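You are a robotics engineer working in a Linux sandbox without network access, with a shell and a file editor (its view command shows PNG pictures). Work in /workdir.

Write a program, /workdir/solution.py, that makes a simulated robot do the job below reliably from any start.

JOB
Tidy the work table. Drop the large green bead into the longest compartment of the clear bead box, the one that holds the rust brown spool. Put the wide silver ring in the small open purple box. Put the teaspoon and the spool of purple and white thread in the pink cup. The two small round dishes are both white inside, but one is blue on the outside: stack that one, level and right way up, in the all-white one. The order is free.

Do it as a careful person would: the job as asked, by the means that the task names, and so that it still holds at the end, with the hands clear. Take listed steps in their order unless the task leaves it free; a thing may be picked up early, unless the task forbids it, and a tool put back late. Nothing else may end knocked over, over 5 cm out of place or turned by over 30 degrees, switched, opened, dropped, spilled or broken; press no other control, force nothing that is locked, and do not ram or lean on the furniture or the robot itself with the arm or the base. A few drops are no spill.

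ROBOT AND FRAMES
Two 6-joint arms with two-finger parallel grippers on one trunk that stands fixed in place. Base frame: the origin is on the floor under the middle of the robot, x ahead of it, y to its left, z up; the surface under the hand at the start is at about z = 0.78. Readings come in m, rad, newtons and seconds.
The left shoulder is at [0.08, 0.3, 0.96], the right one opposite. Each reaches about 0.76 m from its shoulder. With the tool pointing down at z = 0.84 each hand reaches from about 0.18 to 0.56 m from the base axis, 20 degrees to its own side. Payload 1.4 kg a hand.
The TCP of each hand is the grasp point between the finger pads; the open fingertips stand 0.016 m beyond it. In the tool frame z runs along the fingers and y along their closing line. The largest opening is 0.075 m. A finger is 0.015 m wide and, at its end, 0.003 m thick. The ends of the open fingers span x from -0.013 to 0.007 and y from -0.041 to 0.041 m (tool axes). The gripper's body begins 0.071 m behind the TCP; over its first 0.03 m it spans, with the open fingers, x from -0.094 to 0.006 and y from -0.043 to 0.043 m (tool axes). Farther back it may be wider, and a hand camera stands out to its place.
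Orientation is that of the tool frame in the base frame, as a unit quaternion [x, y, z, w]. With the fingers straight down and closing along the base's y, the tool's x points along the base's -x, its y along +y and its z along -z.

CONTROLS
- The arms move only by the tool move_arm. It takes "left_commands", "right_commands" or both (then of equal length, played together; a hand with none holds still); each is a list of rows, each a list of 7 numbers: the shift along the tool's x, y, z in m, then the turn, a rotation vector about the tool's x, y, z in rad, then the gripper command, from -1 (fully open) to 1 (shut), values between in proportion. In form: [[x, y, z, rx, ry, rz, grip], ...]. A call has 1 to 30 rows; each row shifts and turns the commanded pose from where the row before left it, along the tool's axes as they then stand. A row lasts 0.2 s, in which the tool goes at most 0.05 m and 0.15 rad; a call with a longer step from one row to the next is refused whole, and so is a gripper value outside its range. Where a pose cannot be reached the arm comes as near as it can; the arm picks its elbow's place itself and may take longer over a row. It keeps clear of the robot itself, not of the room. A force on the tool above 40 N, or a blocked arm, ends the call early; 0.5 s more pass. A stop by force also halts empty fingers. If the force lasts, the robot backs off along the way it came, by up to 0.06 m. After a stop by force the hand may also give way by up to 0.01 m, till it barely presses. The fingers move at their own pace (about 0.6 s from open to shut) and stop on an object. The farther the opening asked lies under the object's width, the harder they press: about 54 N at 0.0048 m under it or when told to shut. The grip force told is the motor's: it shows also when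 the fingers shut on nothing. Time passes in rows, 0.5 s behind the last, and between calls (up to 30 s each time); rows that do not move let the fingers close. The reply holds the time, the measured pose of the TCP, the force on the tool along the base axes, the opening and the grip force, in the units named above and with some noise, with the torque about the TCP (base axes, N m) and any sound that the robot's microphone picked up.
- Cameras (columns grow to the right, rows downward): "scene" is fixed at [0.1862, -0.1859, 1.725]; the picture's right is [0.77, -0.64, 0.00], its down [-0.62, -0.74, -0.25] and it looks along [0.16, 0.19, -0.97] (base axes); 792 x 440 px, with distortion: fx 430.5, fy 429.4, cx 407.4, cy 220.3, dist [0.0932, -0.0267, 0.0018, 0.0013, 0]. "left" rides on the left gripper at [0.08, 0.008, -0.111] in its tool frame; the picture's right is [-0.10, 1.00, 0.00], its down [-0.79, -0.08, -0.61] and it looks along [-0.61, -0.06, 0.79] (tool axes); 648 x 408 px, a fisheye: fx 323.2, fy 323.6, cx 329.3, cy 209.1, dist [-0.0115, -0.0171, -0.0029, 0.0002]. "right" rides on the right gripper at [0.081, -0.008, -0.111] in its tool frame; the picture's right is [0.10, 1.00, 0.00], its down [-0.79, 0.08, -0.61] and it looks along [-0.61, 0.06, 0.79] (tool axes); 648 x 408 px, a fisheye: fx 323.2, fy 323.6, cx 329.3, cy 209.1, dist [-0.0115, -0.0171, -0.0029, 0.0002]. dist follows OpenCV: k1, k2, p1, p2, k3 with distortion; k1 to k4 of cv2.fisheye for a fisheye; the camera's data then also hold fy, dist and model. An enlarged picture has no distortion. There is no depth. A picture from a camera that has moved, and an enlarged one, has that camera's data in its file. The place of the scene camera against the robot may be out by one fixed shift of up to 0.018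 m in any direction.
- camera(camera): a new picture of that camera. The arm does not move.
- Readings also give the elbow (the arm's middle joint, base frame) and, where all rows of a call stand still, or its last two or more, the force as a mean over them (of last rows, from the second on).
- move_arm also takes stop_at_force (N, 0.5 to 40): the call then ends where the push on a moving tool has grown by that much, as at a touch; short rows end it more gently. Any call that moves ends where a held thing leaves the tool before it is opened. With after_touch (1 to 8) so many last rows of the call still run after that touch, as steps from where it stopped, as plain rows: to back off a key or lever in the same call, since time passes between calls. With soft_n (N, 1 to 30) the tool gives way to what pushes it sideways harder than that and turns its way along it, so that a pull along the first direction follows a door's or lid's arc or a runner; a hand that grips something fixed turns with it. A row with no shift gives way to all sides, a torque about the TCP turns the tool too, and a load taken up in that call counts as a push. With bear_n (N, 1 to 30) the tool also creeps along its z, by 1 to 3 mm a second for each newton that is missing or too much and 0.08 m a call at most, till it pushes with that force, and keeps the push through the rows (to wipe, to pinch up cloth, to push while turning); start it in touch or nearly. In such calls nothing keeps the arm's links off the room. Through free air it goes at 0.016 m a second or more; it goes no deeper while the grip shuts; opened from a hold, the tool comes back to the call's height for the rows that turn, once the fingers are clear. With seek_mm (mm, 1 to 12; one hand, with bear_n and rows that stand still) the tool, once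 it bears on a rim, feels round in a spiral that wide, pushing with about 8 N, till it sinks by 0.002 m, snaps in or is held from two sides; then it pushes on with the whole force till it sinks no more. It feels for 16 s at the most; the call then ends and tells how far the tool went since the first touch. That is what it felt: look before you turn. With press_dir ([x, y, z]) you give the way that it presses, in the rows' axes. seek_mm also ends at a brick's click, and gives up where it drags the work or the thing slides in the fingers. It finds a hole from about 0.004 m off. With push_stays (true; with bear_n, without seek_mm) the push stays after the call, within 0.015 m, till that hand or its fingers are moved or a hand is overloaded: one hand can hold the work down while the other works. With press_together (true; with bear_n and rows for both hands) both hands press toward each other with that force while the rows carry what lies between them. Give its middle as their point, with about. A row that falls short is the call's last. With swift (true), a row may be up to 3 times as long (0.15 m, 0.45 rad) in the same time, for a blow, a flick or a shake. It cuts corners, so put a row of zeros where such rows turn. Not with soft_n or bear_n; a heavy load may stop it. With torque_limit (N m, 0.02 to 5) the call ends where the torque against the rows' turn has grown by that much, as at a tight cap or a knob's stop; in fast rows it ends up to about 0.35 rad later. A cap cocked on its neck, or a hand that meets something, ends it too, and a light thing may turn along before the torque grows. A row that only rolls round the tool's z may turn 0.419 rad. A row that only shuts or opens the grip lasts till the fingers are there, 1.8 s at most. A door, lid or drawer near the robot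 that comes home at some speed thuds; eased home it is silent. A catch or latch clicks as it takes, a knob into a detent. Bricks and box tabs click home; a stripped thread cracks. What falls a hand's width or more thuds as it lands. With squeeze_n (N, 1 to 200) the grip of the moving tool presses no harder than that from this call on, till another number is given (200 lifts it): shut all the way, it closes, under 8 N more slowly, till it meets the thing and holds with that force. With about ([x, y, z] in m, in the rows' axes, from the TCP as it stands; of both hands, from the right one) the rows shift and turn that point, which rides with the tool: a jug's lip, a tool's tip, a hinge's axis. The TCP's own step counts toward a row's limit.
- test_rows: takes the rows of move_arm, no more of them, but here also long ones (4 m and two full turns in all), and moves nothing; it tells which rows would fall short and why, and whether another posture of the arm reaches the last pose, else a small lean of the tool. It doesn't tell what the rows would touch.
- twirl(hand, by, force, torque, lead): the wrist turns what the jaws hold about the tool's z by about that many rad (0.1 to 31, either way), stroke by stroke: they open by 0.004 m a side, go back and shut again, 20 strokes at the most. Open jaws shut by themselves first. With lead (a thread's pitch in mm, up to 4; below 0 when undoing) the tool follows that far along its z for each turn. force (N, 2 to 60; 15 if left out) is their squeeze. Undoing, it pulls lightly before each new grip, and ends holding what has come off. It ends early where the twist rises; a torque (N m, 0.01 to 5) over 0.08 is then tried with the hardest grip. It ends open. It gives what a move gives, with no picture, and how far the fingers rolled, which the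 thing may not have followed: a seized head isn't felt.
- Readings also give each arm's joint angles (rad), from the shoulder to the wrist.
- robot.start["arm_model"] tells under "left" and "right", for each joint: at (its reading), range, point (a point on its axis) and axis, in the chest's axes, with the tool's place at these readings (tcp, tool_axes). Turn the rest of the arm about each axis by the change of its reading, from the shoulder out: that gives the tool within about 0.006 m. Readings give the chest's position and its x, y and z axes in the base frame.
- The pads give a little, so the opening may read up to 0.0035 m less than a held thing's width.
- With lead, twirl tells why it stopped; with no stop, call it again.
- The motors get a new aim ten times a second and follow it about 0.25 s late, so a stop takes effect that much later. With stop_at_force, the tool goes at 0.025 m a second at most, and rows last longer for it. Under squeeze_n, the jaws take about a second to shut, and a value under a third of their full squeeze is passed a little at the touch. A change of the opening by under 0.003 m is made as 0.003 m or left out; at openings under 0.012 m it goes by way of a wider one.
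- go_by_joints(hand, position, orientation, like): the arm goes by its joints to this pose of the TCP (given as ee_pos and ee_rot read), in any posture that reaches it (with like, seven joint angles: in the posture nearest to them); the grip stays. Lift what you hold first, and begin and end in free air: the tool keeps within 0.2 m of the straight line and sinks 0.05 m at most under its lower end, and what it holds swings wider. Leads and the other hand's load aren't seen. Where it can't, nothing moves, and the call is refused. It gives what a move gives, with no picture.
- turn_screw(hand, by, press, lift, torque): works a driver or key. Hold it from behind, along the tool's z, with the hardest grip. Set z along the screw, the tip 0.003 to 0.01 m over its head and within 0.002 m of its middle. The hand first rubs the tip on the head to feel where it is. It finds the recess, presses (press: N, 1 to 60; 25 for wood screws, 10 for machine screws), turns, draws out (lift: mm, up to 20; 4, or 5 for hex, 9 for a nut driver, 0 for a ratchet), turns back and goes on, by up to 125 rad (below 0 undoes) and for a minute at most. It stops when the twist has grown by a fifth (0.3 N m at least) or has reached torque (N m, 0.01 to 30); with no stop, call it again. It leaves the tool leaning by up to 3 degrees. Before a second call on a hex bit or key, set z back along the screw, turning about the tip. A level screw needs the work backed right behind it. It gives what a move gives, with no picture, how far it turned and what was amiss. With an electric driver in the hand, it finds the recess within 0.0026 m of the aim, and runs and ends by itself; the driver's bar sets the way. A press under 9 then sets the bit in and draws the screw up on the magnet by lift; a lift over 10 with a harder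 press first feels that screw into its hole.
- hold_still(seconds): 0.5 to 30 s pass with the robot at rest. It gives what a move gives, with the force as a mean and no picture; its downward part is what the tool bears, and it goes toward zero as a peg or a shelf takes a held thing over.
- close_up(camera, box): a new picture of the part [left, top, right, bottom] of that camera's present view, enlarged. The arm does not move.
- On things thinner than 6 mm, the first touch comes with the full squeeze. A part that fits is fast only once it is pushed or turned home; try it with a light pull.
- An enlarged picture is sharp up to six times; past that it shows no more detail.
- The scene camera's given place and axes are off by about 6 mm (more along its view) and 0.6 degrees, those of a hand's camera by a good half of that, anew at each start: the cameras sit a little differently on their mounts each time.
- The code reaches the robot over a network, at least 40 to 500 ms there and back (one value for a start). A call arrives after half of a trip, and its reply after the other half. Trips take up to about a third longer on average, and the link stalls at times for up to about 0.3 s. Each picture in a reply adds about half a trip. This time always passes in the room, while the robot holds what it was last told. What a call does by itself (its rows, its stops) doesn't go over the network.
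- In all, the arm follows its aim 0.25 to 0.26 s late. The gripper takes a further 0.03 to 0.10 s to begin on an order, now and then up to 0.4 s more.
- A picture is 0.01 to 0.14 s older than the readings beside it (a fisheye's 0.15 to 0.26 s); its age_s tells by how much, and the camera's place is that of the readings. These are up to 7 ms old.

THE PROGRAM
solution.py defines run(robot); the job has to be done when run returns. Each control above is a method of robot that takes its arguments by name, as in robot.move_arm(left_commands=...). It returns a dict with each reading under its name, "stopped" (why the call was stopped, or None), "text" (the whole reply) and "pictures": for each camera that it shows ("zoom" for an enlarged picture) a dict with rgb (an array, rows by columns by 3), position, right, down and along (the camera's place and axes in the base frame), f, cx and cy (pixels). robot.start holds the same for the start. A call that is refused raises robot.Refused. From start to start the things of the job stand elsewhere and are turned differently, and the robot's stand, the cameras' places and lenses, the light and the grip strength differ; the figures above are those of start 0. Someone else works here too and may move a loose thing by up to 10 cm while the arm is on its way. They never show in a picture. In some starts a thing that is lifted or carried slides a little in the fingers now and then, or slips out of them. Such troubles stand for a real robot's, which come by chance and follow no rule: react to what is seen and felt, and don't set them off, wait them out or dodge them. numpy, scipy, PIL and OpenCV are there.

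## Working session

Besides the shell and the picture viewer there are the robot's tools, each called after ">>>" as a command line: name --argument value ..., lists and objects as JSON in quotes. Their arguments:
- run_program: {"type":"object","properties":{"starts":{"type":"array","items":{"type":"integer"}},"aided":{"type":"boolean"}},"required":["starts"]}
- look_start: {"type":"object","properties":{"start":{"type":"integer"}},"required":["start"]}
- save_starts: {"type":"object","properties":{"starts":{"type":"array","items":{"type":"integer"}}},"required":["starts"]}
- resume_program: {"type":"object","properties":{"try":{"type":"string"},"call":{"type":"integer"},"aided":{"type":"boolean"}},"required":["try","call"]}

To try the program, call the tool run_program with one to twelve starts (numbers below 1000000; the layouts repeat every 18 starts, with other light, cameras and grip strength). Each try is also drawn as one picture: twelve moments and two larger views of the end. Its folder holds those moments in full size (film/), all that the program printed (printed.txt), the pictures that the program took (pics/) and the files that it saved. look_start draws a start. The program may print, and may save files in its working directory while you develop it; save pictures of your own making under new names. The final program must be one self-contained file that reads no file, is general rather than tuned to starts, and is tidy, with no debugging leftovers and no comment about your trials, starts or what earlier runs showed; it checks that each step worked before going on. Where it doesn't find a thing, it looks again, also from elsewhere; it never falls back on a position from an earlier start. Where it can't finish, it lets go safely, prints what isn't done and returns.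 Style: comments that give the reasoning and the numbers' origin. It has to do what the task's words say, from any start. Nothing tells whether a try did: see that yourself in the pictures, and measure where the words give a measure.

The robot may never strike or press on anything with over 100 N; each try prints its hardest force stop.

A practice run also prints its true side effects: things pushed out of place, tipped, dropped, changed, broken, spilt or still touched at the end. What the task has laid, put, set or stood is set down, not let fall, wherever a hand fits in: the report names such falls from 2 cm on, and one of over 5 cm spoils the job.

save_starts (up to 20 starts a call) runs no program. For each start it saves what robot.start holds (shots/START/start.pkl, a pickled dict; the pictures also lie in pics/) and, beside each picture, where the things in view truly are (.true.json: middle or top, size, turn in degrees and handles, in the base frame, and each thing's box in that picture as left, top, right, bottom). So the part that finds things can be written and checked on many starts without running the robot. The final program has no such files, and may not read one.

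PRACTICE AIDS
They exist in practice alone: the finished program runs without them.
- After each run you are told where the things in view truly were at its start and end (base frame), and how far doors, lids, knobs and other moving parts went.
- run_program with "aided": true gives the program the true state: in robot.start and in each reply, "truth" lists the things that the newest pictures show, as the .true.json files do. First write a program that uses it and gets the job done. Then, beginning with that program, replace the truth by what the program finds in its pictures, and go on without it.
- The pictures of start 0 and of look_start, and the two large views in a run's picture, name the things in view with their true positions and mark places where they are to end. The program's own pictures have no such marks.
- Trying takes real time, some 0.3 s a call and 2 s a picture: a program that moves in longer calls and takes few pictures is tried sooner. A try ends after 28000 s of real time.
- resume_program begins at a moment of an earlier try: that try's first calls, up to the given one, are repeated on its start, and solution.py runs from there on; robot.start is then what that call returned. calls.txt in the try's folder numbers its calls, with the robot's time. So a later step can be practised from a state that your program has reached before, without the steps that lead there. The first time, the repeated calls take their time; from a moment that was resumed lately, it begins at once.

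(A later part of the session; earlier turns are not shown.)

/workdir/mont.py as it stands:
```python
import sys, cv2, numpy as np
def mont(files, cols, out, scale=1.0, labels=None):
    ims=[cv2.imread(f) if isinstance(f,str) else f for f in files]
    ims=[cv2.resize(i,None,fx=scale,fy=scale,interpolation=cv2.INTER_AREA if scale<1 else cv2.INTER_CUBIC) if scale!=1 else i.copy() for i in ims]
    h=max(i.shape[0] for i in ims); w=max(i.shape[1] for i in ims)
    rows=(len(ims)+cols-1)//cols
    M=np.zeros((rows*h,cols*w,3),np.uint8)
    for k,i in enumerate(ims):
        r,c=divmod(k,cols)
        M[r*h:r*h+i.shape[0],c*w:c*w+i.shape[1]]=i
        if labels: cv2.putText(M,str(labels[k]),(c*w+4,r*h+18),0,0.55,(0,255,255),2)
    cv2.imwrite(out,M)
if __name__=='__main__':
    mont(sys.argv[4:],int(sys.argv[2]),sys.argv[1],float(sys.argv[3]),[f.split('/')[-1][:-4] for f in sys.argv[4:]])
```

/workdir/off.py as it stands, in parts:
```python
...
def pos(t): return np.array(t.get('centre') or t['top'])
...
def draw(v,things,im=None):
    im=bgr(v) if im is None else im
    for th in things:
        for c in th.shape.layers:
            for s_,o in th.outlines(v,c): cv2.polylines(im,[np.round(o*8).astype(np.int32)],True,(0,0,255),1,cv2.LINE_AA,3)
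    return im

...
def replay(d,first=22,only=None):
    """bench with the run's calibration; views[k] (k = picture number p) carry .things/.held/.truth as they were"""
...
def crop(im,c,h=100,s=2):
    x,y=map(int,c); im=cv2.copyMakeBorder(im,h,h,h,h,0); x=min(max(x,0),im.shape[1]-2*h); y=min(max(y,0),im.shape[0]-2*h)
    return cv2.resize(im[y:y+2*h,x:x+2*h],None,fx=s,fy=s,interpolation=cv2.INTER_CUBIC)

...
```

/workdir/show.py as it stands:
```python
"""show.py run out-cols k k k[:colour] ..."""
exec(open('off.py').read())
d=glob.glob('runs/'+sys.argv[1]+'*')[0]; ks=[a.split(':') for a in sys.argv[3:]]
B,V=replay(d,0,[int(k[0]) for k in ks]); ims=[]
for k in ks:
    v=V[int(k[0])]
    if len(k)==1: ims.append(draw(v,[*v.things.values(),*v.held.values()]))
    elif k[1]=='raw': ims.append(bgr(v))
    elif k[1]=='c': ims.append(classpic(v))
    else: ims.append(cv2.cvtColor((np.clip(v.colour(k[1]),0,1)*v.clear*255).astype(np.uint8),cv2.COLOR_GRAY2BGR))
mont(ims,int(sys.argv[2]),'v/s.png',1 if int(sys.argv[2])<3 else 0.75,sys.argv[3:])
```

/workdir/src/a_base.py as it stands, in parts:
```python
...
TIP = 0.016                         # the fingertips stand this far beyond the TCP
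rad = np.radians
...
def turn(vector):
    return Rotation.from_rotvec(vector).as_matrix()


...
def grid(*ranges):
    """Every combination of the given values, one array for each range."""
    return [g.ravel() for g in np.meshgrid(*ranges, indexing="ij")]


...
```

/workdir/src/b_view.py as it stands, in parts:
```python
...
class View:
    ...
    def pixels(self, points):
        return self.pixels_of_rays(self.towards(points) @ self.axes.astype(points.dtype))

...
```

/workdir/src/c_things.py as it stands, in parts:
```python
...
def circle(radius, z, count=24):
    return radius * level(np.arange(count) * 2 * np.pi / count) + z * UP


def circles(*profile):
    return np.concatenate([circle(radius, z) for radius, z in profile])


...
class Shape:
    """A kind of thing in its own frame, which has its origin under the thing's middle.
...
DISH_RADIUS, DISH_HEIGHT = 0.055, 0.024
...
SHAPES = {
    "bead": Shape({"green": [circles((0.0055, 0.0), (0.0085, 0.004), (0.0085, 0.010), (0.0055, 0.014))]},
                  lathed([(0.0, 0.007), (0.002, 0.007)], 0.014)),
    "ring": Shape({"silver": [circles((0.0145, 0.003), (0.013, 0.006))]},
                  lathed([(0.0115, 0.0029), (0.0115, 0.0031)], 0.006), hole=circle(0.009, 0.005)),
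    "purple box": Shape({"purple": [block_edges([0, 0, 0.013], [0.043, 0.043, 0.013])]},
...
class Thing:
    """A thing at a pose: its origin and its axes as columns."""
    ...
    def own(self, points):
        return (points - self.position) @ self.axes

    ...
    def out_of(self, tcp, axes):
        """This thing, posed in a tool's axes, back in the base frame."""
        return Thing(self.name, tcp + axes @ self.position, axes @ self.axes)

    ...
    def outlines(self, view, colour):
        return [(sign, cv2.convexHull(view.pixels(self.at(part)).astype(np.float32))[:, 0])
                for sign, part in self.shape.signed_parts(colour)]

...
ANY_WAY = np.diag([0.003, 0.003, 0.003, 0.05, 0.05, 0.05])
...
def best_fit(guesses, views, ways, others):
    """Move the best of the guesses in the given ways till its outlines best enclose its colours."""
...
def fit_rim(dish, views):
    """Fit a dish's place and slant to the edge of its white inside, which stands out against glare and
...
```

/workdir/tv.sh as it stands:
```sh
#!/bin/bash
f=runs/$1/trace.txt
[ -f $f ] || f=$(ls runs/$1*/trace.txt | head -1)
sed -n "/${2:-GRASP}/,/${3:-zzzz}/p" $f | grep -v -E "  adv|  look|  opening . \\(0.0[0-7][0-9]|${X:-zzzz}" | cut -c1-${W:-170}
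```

```bash
cd /workdir && W=190 ./tv.sh 028_start70 "GRASP blue" "GRASP spool" | head -70; python3 show.py 028_start70 3 37 38 39 40 41 42
```

```text
118 p36 243.3 GRASP blue dish 10 right [ 0.548 -0.233  0.825] h0 t48 camz+74 cpu0
119 p36 244.3   opening r (0.02,) 0.0199 0.0 [ 0.248  -0.5062  0.9816]
122 p37 248.7 follow_up True blue dish [ 0.604 -0.235  0.828] c0.91 s1.00 err(-4.2 -0.3 14.4)
126 p38 254.6 follow_up True blue dish [ 0.603 -0.236  0.825] c0.91 s0.91 err(-5.1 -0.7 11.4)
131 p38 263.4   opening r (0.0, 45) 0.0111 44.9 [ 0.548  -0.231   0.8246]
132 p38 265.5 PLACE blue dish 4 [ 0.269 -0.318  0.815] h105 t48 camz+74 low0.794 held (-4.7 40.4 40.3) [-0.    0.67  0.74] [-0.    0.74 -0.67] c0.00 open 0.0109 (0.5 -3.4 37.5)
135 p39 272.0 HOLD unseen blue dish
135 p39 272.0 follow_up True white dish [ 0.258 -0.262  0.792] c0.65 s0.97 err(-2.1 0.1 0.0)
135 p39 272.0 PLACE blue dish -0 [ 0.268 -0.318  0.815] h105 t48 camz+74 low0.794 held (-4.7 40.4 40.3) [-0.    0.67  0.74] [-0.    0.74 -0.67] c0.00 open 0.0109 (-3.0 5.2 42.9)
138 p39 278.4 BLOCKED r (2.9 -5.7 -12.4) lead (-3.5 4.8 3.2) z0.8523 F [ 1. -0.  4.]
140 p39 281.5 PLACE blue dish 1 [ 0.268 -0.318  0.815] h105 t48 camz+74 low0.794 held (-4.7 40.4 40.3) [-0.    0.67  0.74] [-0.    0.74 -0.67] c0.00 open 0.0109 (-2.0 3.6 43.0)
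143 p40 283.1 HOLD unseen blue dish
143 p40 283.1 follow_up True white dish [ 0.258 -0.262  0.792] c0.51 s0.98 err(-1.5 0.1 0.0)
143 p40 283.1 PLACE blue dish 1 [ 0.268 -0.318  0.815] h105 t48 camz+74 low0.794 held (-4.7 40.4 40.3) [-0.    0.67  0.74] [-0.    0.74 -0.67] c0.00 open 0.0109 (-1.9 2.8 42.9)
145 p40 287.6 BLOCKED r (3.9 -4.9 -12.7) lead (-4.2 4.6 2.8) z0.8526 F [-1.  1.  3.]
147 p40 291.3 PLACE blue dish -1 [ 0.275 -0.316  0.815] h112 t48 camz+74 low0.794 held (-4.7 40.4 40.3) [-0.    0.67  0.74] [-0.    0.74 -0.67] c0.00 open 0.0109 (-1.8 4.0 43.7)
150 p41 293.0 HOLD unseen blue dish
150 p41 293.0 follow_up True white dish [ 0.257 -0.262  0.792] c0.51 s1.00 err(-2.1 0.1 0.0)
150 p41 293.0 PLACE blue dish -1 [ 0.274 -0.316  0.815] h112 t48 camz+74 low0.794 held (-4.7 40.4 40.3) [-0.    0.67  0.74] [-0.    0.74 -0.67] c0.00 open 0.0109 (-2.3 3.7 43.1)
152 p41 297.1 BLOCKED r (5.1 -5.8 -12.4) lead (-3.1 5.2 2.2) z0.8523 F [-1. -0.  3.]
154 p41 300.3 PLACE blue dish -3 [ 0.274 -0.316  0.815] h112 t48 camz+74 low0.794 held (-4.7 40.4 40.3) [-0.    0.67  0.74] [-0.    0.74 -0.67] c0.00 open 0.0109 (-2.0 2.5 44.1)
157 p42 301.7 HOLD unseen blue dish
157 p42 301.7 follow_up True white dish [ 0.255 -0.262  0.792] c0.49 s0.98 err(-1.8 -0.5 0.0)
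157 p42 301.7 PLACE blue dish -3 [ 0.273 -0.316  0.815] h112 t48 camz+74 low0.794 held (-4.7 40.4 40.3) [-0.    0.67  0.74] [-0.    0.74 -0.67] c0.00 open 0.0109 (-2.4 3.7 43.0)
159 p42 306.7 BLOCKED r (7.6 -6.2 -12.1) lead (-4.8 5.3 3.9) z0.8520 F [-0.  1.  3.]
161 p42 309.9 PLACE blue dish -5 [ 0.273 -0.316  0.815] h112 t48 camz+74 low0.794 held (-4.7 40.4 40.3) [-0.    0.67  0.74] [-0.    0.74 -0.67] c0.00 open 0.0109 (-2.1 2.2 42.7)
164 p43 311.3 HOLD unseen blue dish
164 p43 311.3 follow_up True white dish [ 0.255 -0.261  0.792] c0.54 s0.98 err(-2.0 0.2 0.0)
164 p43 311.3 PLACE blue dish -5 [ 0.272 -0.315  0.815] h112 t48 camz+74 low0.794 held (-4.7 40.4 40.3) [-0.    0.67  0.74] [-0.    0.74 -0.67] c0.00 open 0.0109 (-1.9 4.0 44.0)
166 p43 315.6 BLOCKED r (7.0 -6.2 -12.5) lead (-4.9 5.4 2.8) z0.8524 F [-0. -0.  2.]
168 p43 318.7 PLACE blue dish -6 [ 0.267 -0.205  0.815] h-97 t48 camz+74 low0.794 held (-4.7 40.4 40.3) [-0.    0.67  0.74] [-0.    0.74 -0.67] c0.00 open 0.0109 (-1.9 4.2 43.2)
171 p44 324.0 HOLD unseen blue dish
171 p44 324.0 NOTICED white dish [ 0.265 -0.241  0.792] c0.69 s1.00 err(-1.9 0.2 0.0)
171 p44 324.0 follow_up True white dish [ 0.265 -0.241  0.792] c0.69 s1.00 err(-1.9 0.2 0.0)
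171 p44 324.0 PLACE blue dish -20 [ 0.277 -0.185  0.815] h-97 t48 camz+74 low0.794 held (-4.7 40.4 40.3) [-0.    0.67  0.74] [-0.    0.74 -0.67] c0.00 open 0.0106 (9.1 -6.4 50.3)
171 p44 324.0 PLACE blue dish -4 [ 0.275 -0.297  0.815] h105 t48 camz+74 low0.794 held (-4.7 40.4 40.3) [-0.    0.67  0.74] [-0.    0.74 -0.67] c0.00 open 0.0106 (9.1 -6.4 50.3)
174 p45 332.6 HOLD unseen blue dish
174 p45 332.6 follow_up False white dish [ 0.265 -0.241  0.792] c0.02 s0.98 err(-152.9 6.2 0.0)
174 p45 332.6 find_again white dish
182 p47 347.7 found True white dish [ 0.417 -0.248  0.792] c0.92 s0.97 err(-0.9 -0.6 0.0)
184 p47 355.0 PLACE blue dish 6 [ 0.365 -0.272  0.815] h29 t48 camz+74 low0.794 held (-4.7 40.4 40.3) [-0.    0.67  0.74] [-0.    0.74 -0.67] c0.00 open 0.0106 (16.2 39.6 34.2)
187 p48 358.8 HOLD unseen blue dish
187 p48 358.8 NOTICED white dish [ 0.429 -0.162  0.792] c0.94 s0.78 err(0.9 -0.5 0.0)
187 p48 358.8 follow_up True white dish [ 0.429 -0.162  0.792] c0.94 s0.78 err(0.9 -0.5 0.0)
187 p48 358.8 SETBACK in put the blue dish cannot be put down as it is held
188 p48 361.9   prospect blue dish -inf right [ 0.545 -0.24   0.823] h0 t47 camz+74 cpu0
190 p48 365.5 SETBACK in travel the right arm was stopped: stopped in row 8 (right hand): the held thing left the tool; the commanded pose is now the measured one
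194 p48 373.1 find_again blue dish
200 p50 382.9 found True blue dish [ 0.479 -0.252  0.808] c0.80 s1.00 err(-1.3 -0.3 12.2)
202 p50 391.3 GRASP blue dish -inf right [ 0.422 -0.263  0.806] h15 t47 camz+75 cpu0
203 p50 392.5   opening r (0.02,) 0.0199 0.0 [ 0.2487 -0.5114  0.9746]
206 p51 396.3 follow_up True blue dish [ 0.478 -0.252  0.809] c0.86 s1.00 err(-2.1 -0.3 13.1)
209 p52 400.9 follow_up True blue dish [ 0.477 -0.253  0.809] c0.78 s0.91 err(-3.2 -0.9 13.1)
214 p52 410.4   opening r (0.0, 45) 0.0111 45.1 [ 0.4225 -0.264   0.8071]
215 p52 412.4 SETBACK in put the blue dish cannot be put down as it is held
216 p52 413.8   prospect blue dish -inf right [ 0.428 -0.284  0.807] h37 t48 camz+74 cpu0
216 p52 413.8   prospect blue dish -inf right [ 0.307 -0.306  0.803] h82 t48 camz+74 cpu0
231 p54 433.6 RELEASE blue dish [ 0.444 -0.262  0.812] c0.00 s0.00 err(-4.4 -0.0 16.3) low0.787 tilt 1
235 p54 441.2 find_again blue dish
241 p56 448.3 found True blue dish [ 0.445 -0.262  0.806] c0.82 s1.00 err(-2.4 -0.9 12.0)
243 p56 453.4 GRASP blue dish -inf right [ 0.419 -0.313  0.799] h64 t52 camz+63 cpu0
244 p56 454.5   opening r (0.02,) 0.0199 0.1 [ 0.2503 -0.5047  0.9801]
247 p57 457.5 follow_up True blue dish [ 0.445 -0.261  0.806] c0.82 s1.00 err(-2.5 -0.0 12.1)
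251 p58 463.1 follow_up True blue dish [ 0.445 -0.26   0.806] c0.80 s0.92 err(-2.3 1.3 12.2)
255 p58 470.5   opening r (0.0, 45) 0.0118 42.2 [ 0.42   -0.3099  0.8017]
256 p58 472.7 SETBACK in put the blue dish cannot be put down as it is held
257 p58 474.7   prospect blue dish -inf right [ 0.397 -0.292  0.799] h34 t52 camz+62 cpu0
257 p58 474.7   prospect blue dish -inf right [ 0.3   -0.312  0.801] h93 t50 camz+63 cpu0
266 p60 485.3 RELEASE blue dish [ 0.429 -0.295  0.815] c0.00 s0.00 err(-1.1 1.7 12.7) low0.787 tilt 6
270 p60 492.1 find_again blue dish
```

View /workdir/v/s.png

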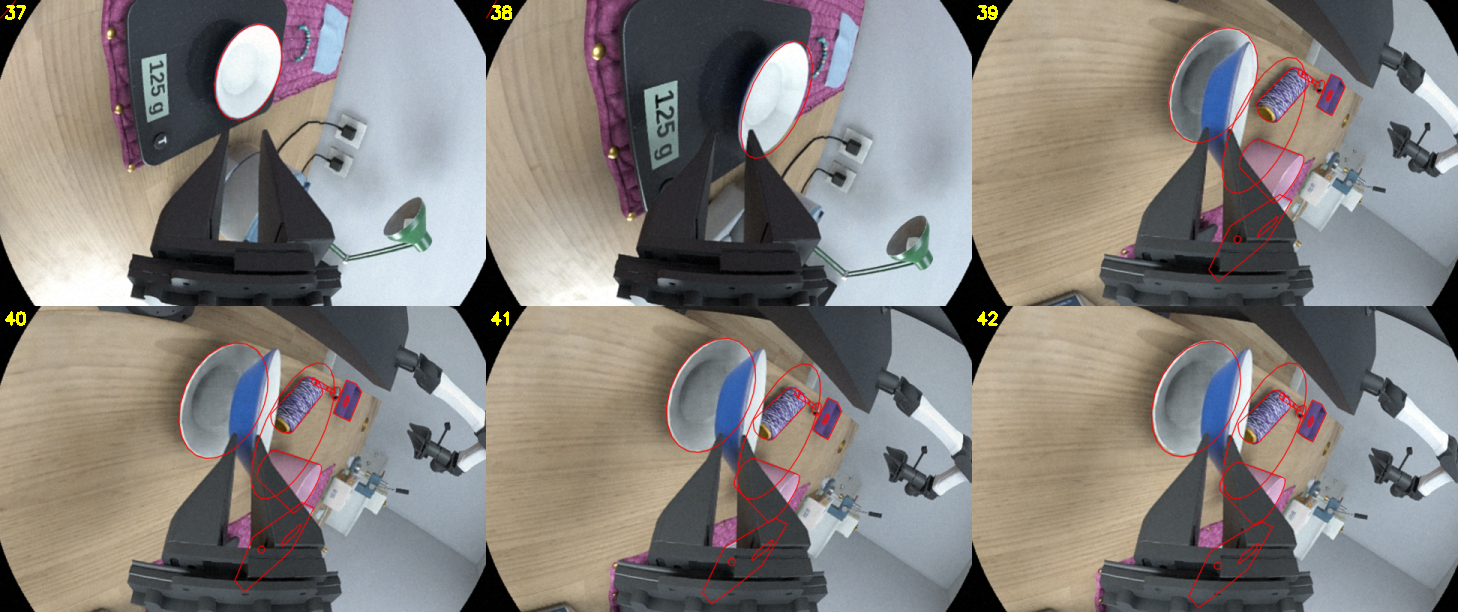

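```bash
cd /workdir && grep -l "HOLD unseen blue" runs/*/trace.txt; grep -n "HOLD unseen blue" runs/023_start7/trace.txt; cat > t38.py <<'E'
exec(open('off.py').read())
SHAPES["dish's outside"]=Shape({"navy":[circles((0.033,0.0),(DISH_RADIUS,DISH_HEIGHT))]},None,hole=circle(DISH_RADIUS,DISH_HEIGHT))
def swung(dish,tcp,axes,view):
    lever=dish.position-tcp-TIP/2*axes[:,2]
    g=[]
    for a,b,out in zip(*grid(rad(np.arange(-60,61,7.5)),rad([-20,0,20]),[0,0.008])):
        R=turn(axes@[a,b,0]); g.append(Thing("dish's outside",dish.position+R@lever-lever+out*axes[:,2],R@dish.axes))
    s=best_fit(g,[view],ANY_WAY[:5],[])
    return s
ims=[]
for spec in sys.argv[1:]:
    d,ks=spec.split(':'); ks=list(map(int,ks.split(',')))
    B,V=replay('runs/'+d,0,ks)
    for k in ks:
        v=V[k]; arm,pose,own=v.held_own['blue dish']; dish=own.out_of(v.tcp,v.tool); t=time.time()
        r0=fit_rim(dish,[v]); s=swung(dish,v.tcp,v.tool,v); d1=Thing('blue dish',s.position,s.axes); r=fit_rim(d1,[v])
        T=v.truth.get('blue',{}); tl=lambda x:np.degrees(np.arccos(x.axes[2,2]))
        e=lambda x:((x.middle-pos(T))*1e3).round() if T else ''
        print(d,k,'rim0 c%.2f'%r0.contrast,'side c%.2f s%.2f tilt %.0f'%(s.contrast,s.seen,tl(s)),e(s),'rim c%.2f tilt %.0f'%(r.contrast,tl(r)),e(r),'true',T.get('tilt'),'%.1fs'%(time.time()-t))
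        im=draw(v,[s]); 
        for s_,o in r.outlines(v,'white'): cv2.polylines(im,[np.round(o*8).astype(np.int32)],True,(0,255,0),1,cv2.LINE_AA,3)
        ims.append(crop(im,v.pixels(s.middle),130,1.4))
mont(ims,4,'v/s.png',1)
E
python3 t38.py 028_start70:39,40,43,44,45,48; grep -m3 "HOLD" runs/028_start6[468]/trace.txt runs/028_start71/trace.txt | cut -c1-150
```

```text
runs/023_start7/trace.txt
runs/028_start70/trace.txt
43: 97 p29 197.4 HOLD unseen blue dish
49:102 p30 204.9 HOLD unseen blue dish
028_start70 39 rim0 c0.05 side c0.84 s0.84 tilt 42 [ 4.  2. -7.] rim c0.45 tilt 44 [-1. 11.  3.] true 30 0.2s
028_start70 40 rim0 c0.09 side c0.86 s0.85 tilt 40 [ 3.  2. -9.] rim c0.54 tilt 42 [ 1. 10.  3.] true 27 0.2s
028_start70 43 rim0 c0.23 side c0.88 s0.87 tilt 39 [  1.   9. -12.] rim c0.45 tilt 42 [-3. 16. -0.] true 27 0.2s
028_start70 44 rim0 c0.14 side c0.94 s0.73 tilt 40 [-3.  5.  5.] rim c0.09 tilt 38 [-2. -3. 15.] true 36 0.2s
028_start70 45 rim0 c0.17 side c0.94 s0.79 tilt 37 [-3.  2.  4.] rim c0.22 tilt 34 [-6.  9. 14.] true 40 0.2s
028_start70 48 rim0 c0.21 side c0.91 s0.71 tilt 42 [ 6. -8.  1.] rim c0.06 tilt 43 [12. -4. 10.] true 43 0.2s
runs/028_start64/trace.txt:165 p46 398.3 HOLD moved 4.7 turn 0.9 blue dish [ 0.467 -0.339  0.872] c0.72 s0.00 err(1.7 1.8 13.7) tilt 2 2
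runs/028_start64/trace.txt:169 p47 406.6 HOLD moved 1.6 turn 0.4 blue dish [ 0.474 -0.343  0.843] c0.77 s0.00 err(2.2 0.6 12.2) tilt 0 0
runs/028_start64/trace.txt:208 p54 488.6 HOLD moved 2.1 turn 1.3 spool [ 0.511 -0.152  0.928] c0.58 s0.98 err(1.4 1.4 -0.6) -3 tilt 91 90
runs/028_start66/trace.txt:133 p40 313.4 HOLD moved 4.9 turn 1.9 blue dish [ 0.369 -0.382  0.867] c0.76 s0.00 err(-1.0 -0.9 13.8) tilt 3 4
runs/028_start66/trace.txt:138 p41 321.4 HOLD moved 1.4 turn 0.2 blue dish [ 0.368 -0.381  0.841] c0.78 s0.00 err(0.2 -1.4 12.9) tilt 0 0
runs/028_start66/trace.txt:174 p48 393.5 HOLD moved 5.1 turn 1.1 spool [ 0.404 -0.092  0.921] c0.69 s0.95 err(-2.0 -2.5 -3.6) 1 tilt 88 89
runs/028_start68/trace.txt:140 p41 264.2 HOLD moved 4.3 turn 1.4 blue dish [ 0.419 -0.336  0.869] c0.72 s0.00 err(0.8 0.8 12.4) tilt 3 3
runs/028_start68/trace.txt:145 p42 272.6 HOLD moved 0.6 turn 0.1 blue dish [ 0.411 -0.341  0.844] c0.71 s0.00 err(1.7 0.8 12.9) tilt 0 1
runs/028_start68/trace.txt:182 p50 339.4 HOLD moved 5.9 turn 0.4 spool [ 0.507 -0.015  0.921] c0.70 s0.80 err(1.4 2.6 -0.8) -10 tilt 83 83
runs/028_start71/trace.txt:141 p39 333.5 HOLD moved 6.8 turn 2.9 blue dish [ 0.475 -0.328  0.871] c0.76 s0.00 err(1.2 0.9 13.1) tilt 3 3
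runs/028_start71/trace.txt:144 p40 339.8 HOLD moved 0.3 turn 0.1 blue dish [ 0.473 -0.33   0.844] c0.78 s0.00 err(0.2 1.7 13.3) tilt 0 1
runs/028_start71/trace.txt:181 p48 416.0 HOLD moved 14.0 turn 11.6 spool [ 0.466 -0.018  0.924] c0.73 s0.72 err(0.4 0.5 -2.4) 50 tilt 95 90
```

View /workdir/v/s.png

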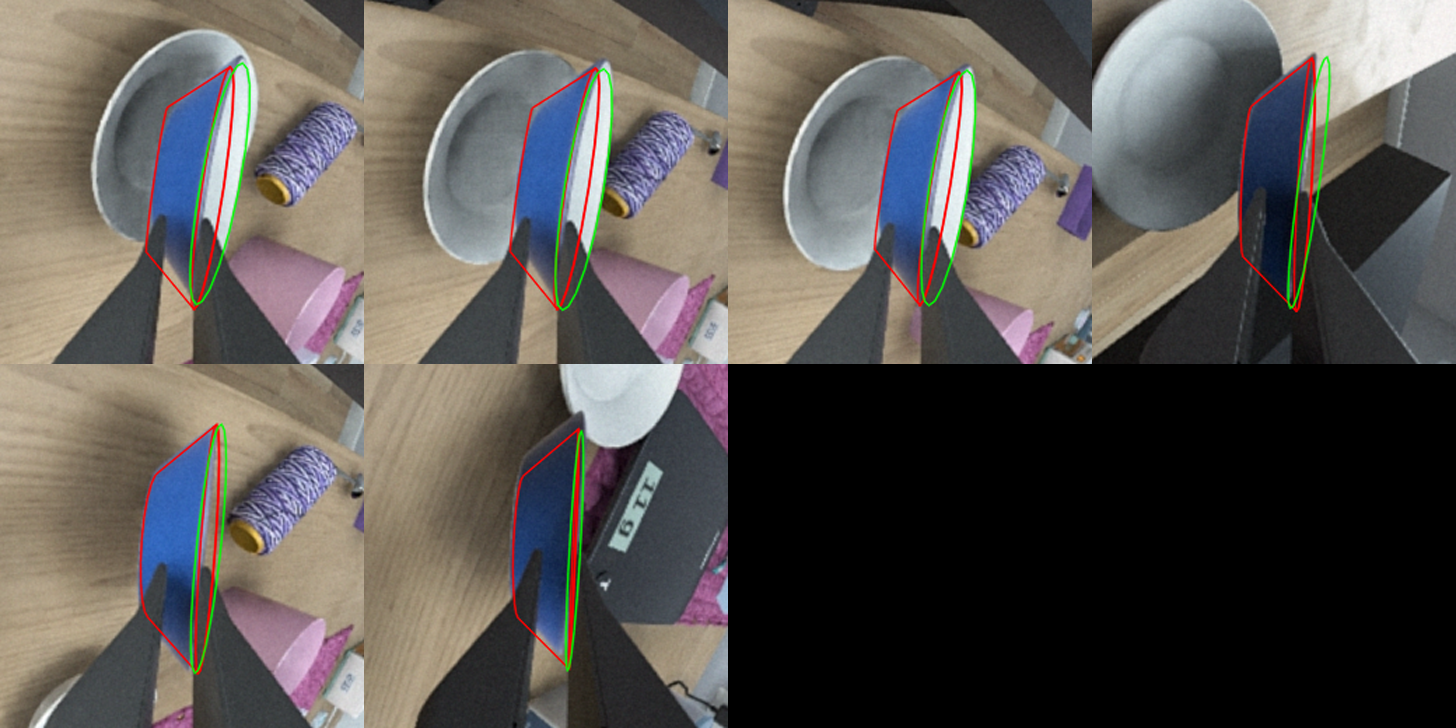

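```bash
cd /workdir && sed -n 36,70p runs/023_start7/trace.txt | cut -c1-200
```

```text
 85 p28 180.6 follow_up True blue dish [ 0.575 -0.164  0.808] c0.79 s0.90 err(0.6 2.8 12.2)
 87 p28 184.1   adv l (-0.6 0.8 -1.0) lead (-3.0 -0.5 -3.5) z0.8352 F [ 2. -1.  0.]
 89 p28 187.5   adv l (-1.2 -0.7 0.3) lead (2.7 -2.3 13.1) z0.8150 F [ 1. -1. -3.]
 92 p28 191.9   adv l (-0.5 0.9 -1.1) lead (-3.7 0.1 -3.7) z0.8082 F [ 2. -2. -0.]
 93 p28 193.1   opening l (0.0, 45) 0.0115 40.5 [ 0.5357 -0.1208  0.8072]
 94 p28 195.2 PLACE blue dish 6 [ 0.476 -0.177  0.816] h-67 t48 camz+74 low0.794 held (-3.4 40.4 42.3) [0.71 0.47 0.53] [-0.    0.74 -0.67] c0.00 open 0.0115 (2.2 1.5 14.4)
 97 p29 197.4   look l (1.1 4.1 -6.2)
 97 p29 197.4 HOLD unseen blue dish
 97 p29 197.4 follow_up True white dish [ 0.495 -0.233  0.792] c0.77 s0.85 err(-0.6 0.4 0.0)
 97 p29 197.4 PLACE blue dish 3 [ 0.476 -0.177  0.816] h-67 t48 camz+74 low0.794 held (-3.4 40.4 42.3) [0.71 0.47 0.53] [-0.    0.74 -0.67] c0.00 open 0.0115 (-0.5 0.4 12.9)
100 p29 202.3   adv l (0.2 -0.4 -0.1) lead (4.1 -6.1 29.5) z0.8763 F [ 6. -7. -4.]
101 p29 204.9   adv l (0.0 0.4 0.3) lead (2.4 -3.3 4.4) z0.8409 F [-0.  0.  0.]
102 p30 204.9   look l (-1.0 2.4 -5.0)
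102 p30 204.9 HOLD unseen blue dish
102 p30 204.9 PLACE blue dish 5 [ 0.476 -0.177  0.816] h-67 t48 camz+74 low0.794 held (-3.4 40.4 42.3) [0.71 0.47 0.53] [-0.    0.74 -0.67] c0.00 open 0.0115 (-1.8 -1.0 13.7)
103 p30 207.4   adv l (-0.5 -0.1 -1.1) lead (4.9 -3.4 18.4) z0.8423 F [ 2. -4. -1.]
104 p30 209.4   adv l (1.6 -0.3 1.1) lead (1.5 -3.4 4.5) z0.8251 F [-3.  3.  2.]
108 p30 214.5   adv l (-0.9 1.2 -3.0) lead (0.5 -0.3 0.5) z0.8192 F [-2.  3.  0.]
109 p31 214.5 RELEASE blue dish [ 0.496 -0.234  0.821] c0.00 s0.00 err(-2.6 0.3 13.5) low0.797 tilt 2
110 p31 216.3   opening l (0.020499999999999997,) 0.0205 0.1 [ 0.4795 -0.1809  0.8241]
114 p32 221.9   look r (-0.8 -1.6 1.0)
117 p33 227.5   look r (-1.3 -0.9 -0.3)
117 p33 227.5 DONE blue dish True blue dish [ 0.498 -0.237  0.815] c0.86 s0.00 err(-0.3 -0.9 11.6)
```

```bash
cd /workdir && python3 t38.py 023_start7:29,30 028_start64:46,47 028_start66:40,41 028_start68:41 028_start71:39
```

```text
023_start7 29 rim0 c0.42 side c0.00 s0.00 tilt 60 [-15.  20.  50.] rim c0.08 tilt 54 [-9. 30. 46.] true 2 0.3s
023_start7 30 rim0 c0.44 side c-0.00 s1.00 tilt 16 [-1. -0. 16.] rim c0.41 tilt 19 [ 5.  3. 30.] true 1 0.2s
028_start64 46 rim0 c0.72 side c0.00 s0.00 tilt 61 [-21.   3.  52.] rim c0.00 tilt 58 [-26.   6.  54.] true 2 0.2s
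028_start64 47 rim0 c0.77 side c0.00 s0.00 tilt 61 [-21.   3.  47.] rim c0.00 tilt 58 [-26.   6.  49.] true 0 0.2s
028_start66 40 rim0 c0.76 side c0.00 s0.00 tilt 60 [ -6. -25.  53.] rim c0.00 tilt 61 [-12. -26.  63.] true 4 0.2s
028_start66 41 rim0 c0.78 side c0.00 s0.00 tilt 60 [ -3. -25.  50.] rim c0.01 tilt 57 [ -8. -28.  52.] true 0 0.2s
028_start68 41 rim0 c0.72 side c0.00 s0.00 tilt 30 [-11.   0.  23.] rim c0.34 tilt 20 [-21.  -3.  26.] true 3 0.2s
028_start71 39 rim0 c0.76 side c0.00 s0.00 tilt 15 [ 7. 13. 14.] rim c0.53 tilt 3 [ 0.  1. 14.] true 3 0.2s
```

View /workdir/v/s.png

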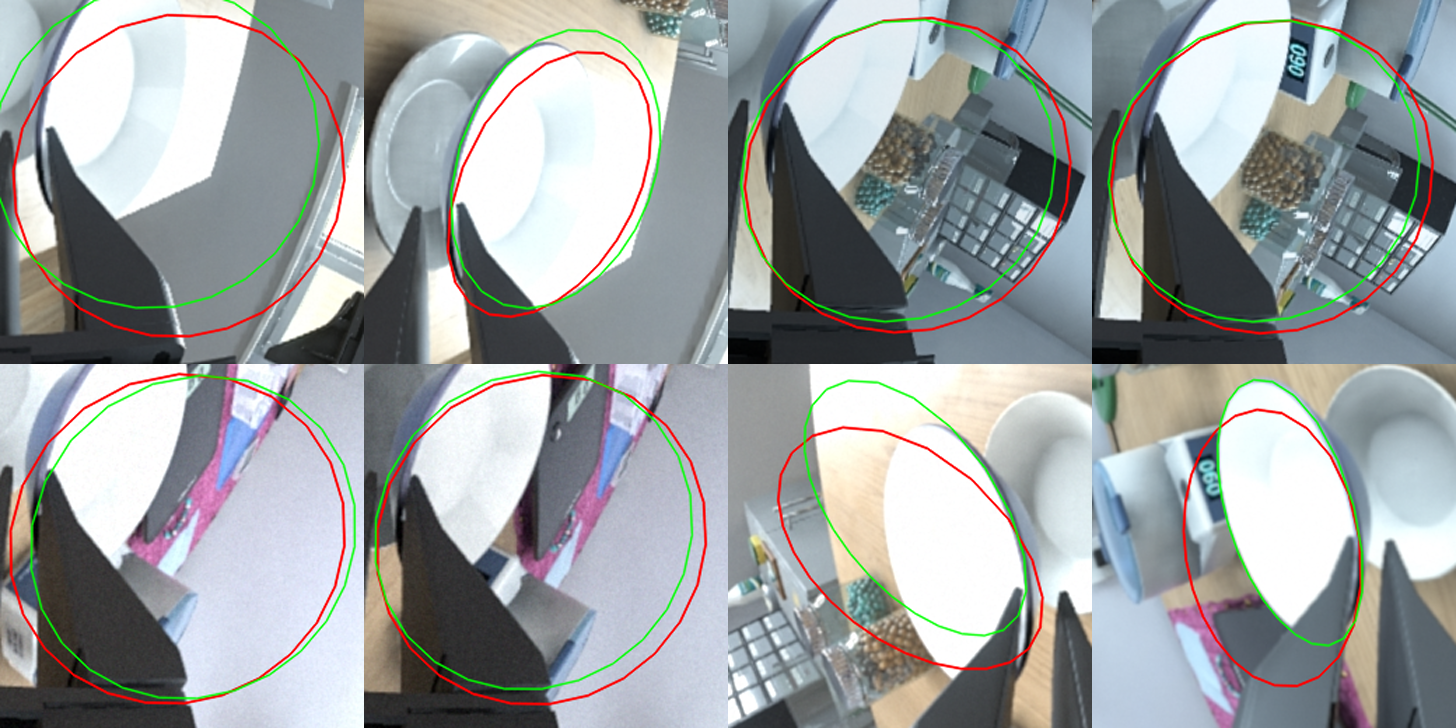

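```bash
cd /workdir && W=150 X="prospect" ./tv.sh 028_start70 "GRASP spool" | head -90; cat runs/028_start70/printed.txt | tail -20
```

```text
351 p74 611.0 GRASP spool -1 right [ 0.277 -0.138  0.806] h108 t22 camz+130 cpu3
355 p75 619.2 follow_up True spool [ 0.258 -0.117  0.799] c0.85 s1.00 err(-1.2 0.0 0.0) -0
357 p76 622.9 follow_up True spool [ 0.258 -0.117  0.799] c0.80 s1.00 err(-1.1 0.3 0.0) -0
361 p76 630.2   opening r (0.0, 25) 0.0376 23.0 [ 0.2779 -0.1388  0.8058]
362 p76 632.6 PLACE spool 0 [ 0.371 -0.104  0.864] h-29 t64 camz-23 low0.787 held (25.6 0.0 16.7) [ 0.94 -0.    0.34] [ 0.34  0.17 -0.93] c0.00 open 0
364 p76 635.6 SETBACK in travel the right arm was stopped: stopped in row 8 (right hand): the held thing left the tool; the commanded pose is now the 
368 p76 642.1 find_again spool
374 p78 649.0 found True spool [ 0.463 -0.038  0.799] c0.68 s1.00 err(8.4 -4.5 -4.0) 1
376 p78 654.8 GRASP spool 7 right [ 0.44  -0.019  0.806] h-39 t34 camz+137 cpu4
380 p79 666.1 NOTICED cup [0.411 0.013 0.818] c0.80 s0.83 err(4.2 0.2 2.5)
380 p79 666.1 follow_up True spool [ 0.453 -0.034  0.799] c0.81 s0.87 err(-1.5 0.3 -4.0) -0
382 p79 673.3 GRASP spool -4 right [ 0.474 -0.054  0.805] h95 t27 camz+124 cpu2
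386 p80 680.6 follow_up True spool [ 0.452 -0.03   0.799] c0.76 s1.00 err(-3.2 3.6 -4.0) -0
388 p81 684.1 follow_up True spool [ 0.454 -0.032  0.799] c0.66 s1.00 err(-0.6 1.5 -4.0) 0
396 p81 697.3   opening r (0.0, 25) 0.0384 25.1 [ 0.4716 -0.0551  0.8065]
397 p81 699.9 PLACE spool 0 [0.41  0.014 0.862] h-29 t64 camz-23 low0.787 held (23.0 0.0 18.0) [ 0.94 -0.    0.34] [ 0.32  0.34 -0.88] c0.00 open 0.03
406 p84 712.9 HOLD moved 11.1 turn 3.3 spool [0.41  0.017 0.918] c0.54 s0.83 err(2.4 -0.9 -5.8) 27 tilt 87 93
406 p84 712.9 follow_up True cup [0.412 0.042 0.818] c0.73 s0.97 err(14.0 21.7 2.5)
406 p84 712.9 PLACE spool -7 [0.406 0.043 0.87 ] h-14 t66 camz-29 low0.787 held (32.5 0.0 20.7) [ 0.92 -0.    0.4 ] [ 0.37  0.34 -0.86] c0.00 open 0.0
410 p86 719.2 HOLD moved 7.4 turn 4.7 spool [0.409 0.041 0.905] c0.64 s0.69 err(0.2 0.5 -7.3) 78 tilt 86 90
410 p86 719.2 PLACE spool -3 [0.415 0.041 0.871] h-14 t65 camz-27 low0.787 held (33.7 0.0 17.3) [ 0.95 -0.    0.32] [ 0.3   0.34 -0.89] c0.00 open 0.0
421 p87 737.2 RELEASE spool [0.416 0.04  0.832] c0.00 s0.00 err(1.1 0.1 -7.8) 51 low0.786 tilt 91
429 p89 753.7 follow_up False cup [0.412 0.042 0.818] c0.68 s0.85 err(165.0 79.7 1.5)
432 p90 759.0 follow_up False cup [0.412 0.042 0.818] c0.68 s0.85 err(165.0 79.7 1.5)
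432 p90 759.0 DONE spool False spool [0.417 0.041 0.836] c0.00 s0.00 err(3.1 -2.3 10.9) 35
436 p90 768.6 find_again spool
442 p92 776.2 found True spool [0.413 0.043 0.826] c0.75 s1.00 err(-0.5 -0.1 0.5) 80
448 p94 782.8 follow_up False cup [0.412 0.042 0.818] c0.68 s0.85 err(165.0 79.7 1.5)
451 p95 788.8 follow_up False cup [0.412 0.042 0.818] c0.68 s0.85 err(165.0 79.7 1.5)
451 p95 788.8 DONE spool False spool [0.413 0.043 0.826] c0.75 s1.00 err(-0.5 -0.1 0.5) 80
453 p95 795.5 GRASP spool 7 right [0.409 0.038 0.866] h45 t34 camz+47 cpu2
457 p96 802.9 follow_up True spool [0.413 0.043 0.826] c0.90 s1.00 err(-1.1 -0.2 0.5) 81
459 p97 807.2 follow_up True spool [0.412 0.042 0.826] c0.85 s1.00 err(-1.8 -1.2 0.5) 87
466 p97 820.5   opening r (0.0, 25) 0.0378 22.3 [0.4065 0.0361 0.8659]
467 p97 822.9 SETBACK in take the right arm was stopped: stopped in row 6 (right hand): the held thing left the tool; the commanded pose is now the me
472 p97 831.9 find_again spool
478 p99 840.1 found True spool [0.413 0.045 0.826] c0.70 s1.00 err(-0.3 0.6 0.5) -15
484 p101 848.8 follow_up False cup [0.412 0.042 0.818] c0.00 s0.54 err(165.0 79.7 1.5)
487 p102 854.7 follow_up False cup [0.412 0.042 0.818] c0.00 s0.54 err(165.0 79.7 1.5)
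487 p102 854.7 DONE spool False spool [0.413 0.045 0.826] c0.70 s1.00 err(-0.3 0.6 0.5) -15
489 p102 860.1 GRASP spool 8 right [0.411 0.038 0.865] h75 t42 camz+29 cpu2
493 p103 868.0 follow_up True spool [0.413 0.045 0.826] c0.86 s0.79 err(-0.2 0.7 0.5) -14
496 p104 872.7 follow_up True spool [0.412 0.044 0.826] c0.82 s0.98 err(-0.9 -0.3 0.5) -12
500 p104 880.5   opening r (0.0, 25) 0.0379 24.1 [0.4101 0.0364 0.8644]
501 p104 883.1 PLACE spool 3 [0.405 0.044 0.871] h-14 t42 camz+29 low0.787 held (20.4 -0.0 34.0) [-0.67 -0.   -0.74] [ 0.29  0.92 -0.26] c0.00 open 0.
508 p106 893.1 HOLD moved 4.0 turn 2.1 spool [0.414 0.044 0.925] c0.64 s0.74 err(-0.2 2.1 0.7) -37 tilt 90 89
508 p106 893.1 follow_up False cup [0.412 0.042 0.818] c-0.02 s1.00 err(165.0 79.7 1.5)
508 p106 893.1 find_again cup
536 p114 938.0 found True cup [ 0.244 -0.034  0.818] c0.71 s1.00 err(-2.7 4.0 1.5)
538 p114 943.1 PLACE spool 3 [ 0.248 -0.041  0.873] h119 t39 camz+34 low0.787 held (19.6 -0.0 36.1) [-0.64 -0.   -0.77] [ 0.3   0.92 -0.25] c0.00 open
545 p116 954.5 HOLD moved 2.8 turn 2.7 spool [ 0.247 -0.038  0.933] c0.62 s0.99 err(-0.6 0.6 0.7) -19 tilt 89 88
545 p116 954.5 follow_up True cup [ 0.255 -0.047  0.818] c0.57 s0.99 err(8.3 -9.3 1.5)
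545 p116 954.5 PLACE spool -0 [ 0.261 -0.057  0.872] h119 t42 camz+28 low0.787 held (19.1 -0.0 36.4) [-0.68 -0.   -0.74] [ 0.29  0.92 -0.27] c0.00 ope
549 p118 959.9 HOLD moved 0.8 turn 0.5 spool [ 0.256 -0.044  0.909] c0.59 s0.99 err(0.3 2.6 0.3) -54 tilt 90 89
549 p118 959.9 PLACE spool 3 [ 0.261 -0.057  0.873] h119 t43 camz+26 low0.787 held (19.5 0.0 36.8) [-0.68 -0.   -0.73] [ 0.29  0.92 -0.27] c0.00 open 
551 p118 965.4 BLOCKED r (-5.1 -6.9 -9.1) lead (0.7 0.1 -3.0) z0.9338 F [0. 1. 6.]
557 p118 975.6 PLACE spool 3 [ 0.252 -0.058  0.873] h75 t43 camz+26 low0.787 held (19.5 0.0 36.8) [-0.68 -0.   -0.73] [ 0.29  0.92 -0.27] c0.00 open 0
564 p120 983.4 HOLD moved 2.6 turn 0.9 spool [ 0.252 -0.05   0.929] c0.79 s0.97 err(-1.3 0.1 -0.4) 4 tilt 90 90
564 p120 983.4 follow_up False cup [ 0.255 -0.047  0.818] c0.17 s0.98 err(21.3 17.7 2.5)
564 p120 983.4 find_again cup
574 p122 1003.3 found True cup [ 0.23  -0.061  0.818] c0.64 s1.00 err(-3.9 4.1 2.5)
576 p122 1008.8 PLACE spool -3 [ 0.23  -0.079  0.878] h90 t48 camz+14 low0.791 held (21.4 0.0 37.4) [-0.67 -0.   -0.74] [ 0.29  0.92 -0.26] c0.00 open
583 p124 1019.3 HOLD moved 13.4 turn 8.1 spool [ 0.23  -0.06   0.933] c0.69 s0.96 err(0.1 2.2 -0.2) -2 tilt 97 89
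583 p124 1019.3 NOTICED blue dish [ 0.429 -0.149  0.811] c0.74 s1.00 err(74.5 157.5 19.2)
583 p124 1019.3 follow_up False cup [ 0.23  -0.061  0.818] c0.39 s0.98 err(-3.9 4.1 2.5)
583 p124 1019.3 find_again cup
593 p126 1038.1 found True cup [ 0.234 -0.067  0.818] c0.57 s1.00 err(-0.4 -1.9 2.5)
595 p126 1043.2 PLACE spool -1 [ 0.229 -0.075  0.883] h59 t34 camz+47 low0.791 held (17.7 0.0 43.7) [-0.56 -0.   -0.83] [ 0.32  0.92 -0.22] c0.00 open
602 p128 1054.4 HOLD moved 1.0 turn 0.4 spool [ 0.231 -0.069  0.931] c0.72 s1.00 err(-1.8 -0.6 2.1) 76 tilt 89 91
602 p128 1054.4 follow_up False cup [ 0.234 -0.067  0.818] c0.51 s0.99 err(-0.4 -1.9 2.5)
602 p128 1054.4 PLACE spool -4 [ 0.228 -0.076  0.879] h59 t34 camz+46 low0.787 held (17.6 0.0 44.3) [-0.57 -0.   -0.82] [ 0.32  0.92 -0.22] c0.00 open
606 p130 1058.9 HOLD moved 1.9 turn 0.8 spool [ 0.233 -0.067  0.908] c0.74 s1.00 err(-2.1 0.2 1.0) 26 tilt 90 90
606 p130 1058.9 PLACE spool -4 [ 0.229 -0.075  0.879] h59 t35 camz+44 low0.787 held (18.6 0.0 43.5) [-0.58 -0.   -0.82] [ 0.32  0.92 -0.23] c0.00 open
608 p130 1064.0 BLOCKED r (-7.3 -10.5 -11.8) lead (0.8 1.0 -3.3) z0.9425 F [-1. -0.  6.]
614 p130 1074.0 PLACE spool -1 [ 0.231 -0.076  0.883] h75 t35 camz+44 low0.791 held (18.6 0.0 43.5) [-0.58 -0.   -0.82] [ 0.32  0.92 -0.23] c0.00 open
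621 p132 1081.3 HOLD moved 1.2 turn 0.6 spool [ 0.234 -0.066  0.928] c0.73 s0.98 err(-1.3 -0.5 -0.7) -31 tilt 91 90
621 p132 1081.3 follow_up False cup [ 0.234 -0.067  0.818] c0.40 s0.97 err(5.6 15.1 1.5)
621 p132 1081.3 find_again cup
631 p134 1100.1 found True cup [ 0.226 -0.077  0.818] c0.65 s1.00 err(-2.2 4.6 1.5)
633 p134 1105.3 PLACE spool 3 [ 0.226 -0.087  0.879] h90 t34 camz+46 low0.787 held (18.3 0.0 44.2) [-0.57 -0.   -0.82] [ 0.32  0.92 -0.22] c0.00 open 
640 p136 1116.2 HOLD moved 9.8 turn 5.1 spool [ 0.228 -0.073  0.927] c0.69 s0.98 err(0.4 1.6 -0.8) -4 tilt 92 91
640 p136 1116.2 follow_up True cup [ 0.231 -0.085  0.818] c0.56 s0.94 err(2.7 -3.3 1.5)
640 p136 1116.2 PLACE spool 1 [ 0.231 -0.096  0.883] h90 t29 camz+57 low0.787 held (15.7 0.0 49.6) [-0.49 -0.   -0.87] [ 0.34  0.92 -0.19] c0.00 open 
646 p138 1123.5 HOLD moved 0.6 turn 0.0 spool [ 0.231 -0.085  0.91 ] c0.74 s0.96 err(-0.6 0.8 -0.7) 87 tilt 90 90
646 p138 1123.5 PLACE spool 3 [ 0.231 -0.096  0.883] h90 t29 camz+57 low0.787 held (16.0 0.0 49.1) [-0.49 -0.   -0.87] [ 0.34  0.92 -0.19] c0.00 open 
648 p138 1128.7 BLOCKED r (-8.6 -10.6 -11.6) lead (-0.1 0.2 -2.7) z0.9467 F [1. 0. 6.]
654 p138 1139.0 PLACE spool 3 [ 0.223 -0.093  0.883] h45 t29 camz+57 low0.787 held (16.0 0.0 49.1) [-0.49 -0.   -0.87] [ 0.34  0.92 -0.19] c0.00 open 
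661 p140 1147.3 HOLD moved 1.6 turn 1.3 spool [ 0.228 -0.084  0.932] c0.82 s1.00 err(-1.4 0.5 1.2) -40 tilt 89 90
661 p140 1147.3 follow_up True cup [ 0.209 -0.104  0.818] c0.56 s1.00 err(-6.5 -7.0 2.5)
661 p140 1147.3 PLACE spool -9 [ 0.199 -0.11   0.883] h29 t30 camz+54 low0.787 held (16.6 0.0 49.4) [-0.51 -0.   -0.86] [ 0.34  0.92 -0.2 ] c0.00 open
Setback with the blue dish: the blue dish cannot be put down as it is held.
Setback: the right arm was stopped: stopped in row 8 (right hand): the held thing left the tool; the commanded pose is now the measured one.
Setback with the blue dish: the blue dish cannot be put down as it is held.
Setback with the blue dish: the blue dish cannot be put down as it is held.
Setback with the blue dish: the blue dish cannot be put down as it is held.
Setback with the blue dish: the blue dish cannot be put down as it is held.
Setback with the spool: the right arm was stopped: stopped in row 8 (right hand): the held thing left the tool; the commanded pose is now the measured one.
Setback with the spool: it is not seen to rest in the cup.
Setback with the spool: the right arm was stopped: stopped in row 6 (right hand): the held thing left the tool; the commanded pose is now the measured one.
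Setback with the spool: the spool cannot be put down as it is held.
Setback with the spool: the spool cannot be put down as it is held.
Setback with the blue dish: it is not seen to rest in the white dish.
Setback with the spool: it is not seen to rest in the cup.
The bead is in the bead box.
The ring is in the purple box.
The blue dish is in the white dish.
The spool is in the cup.
The spoon is in the cup.
calls 1308 cpu 285
```

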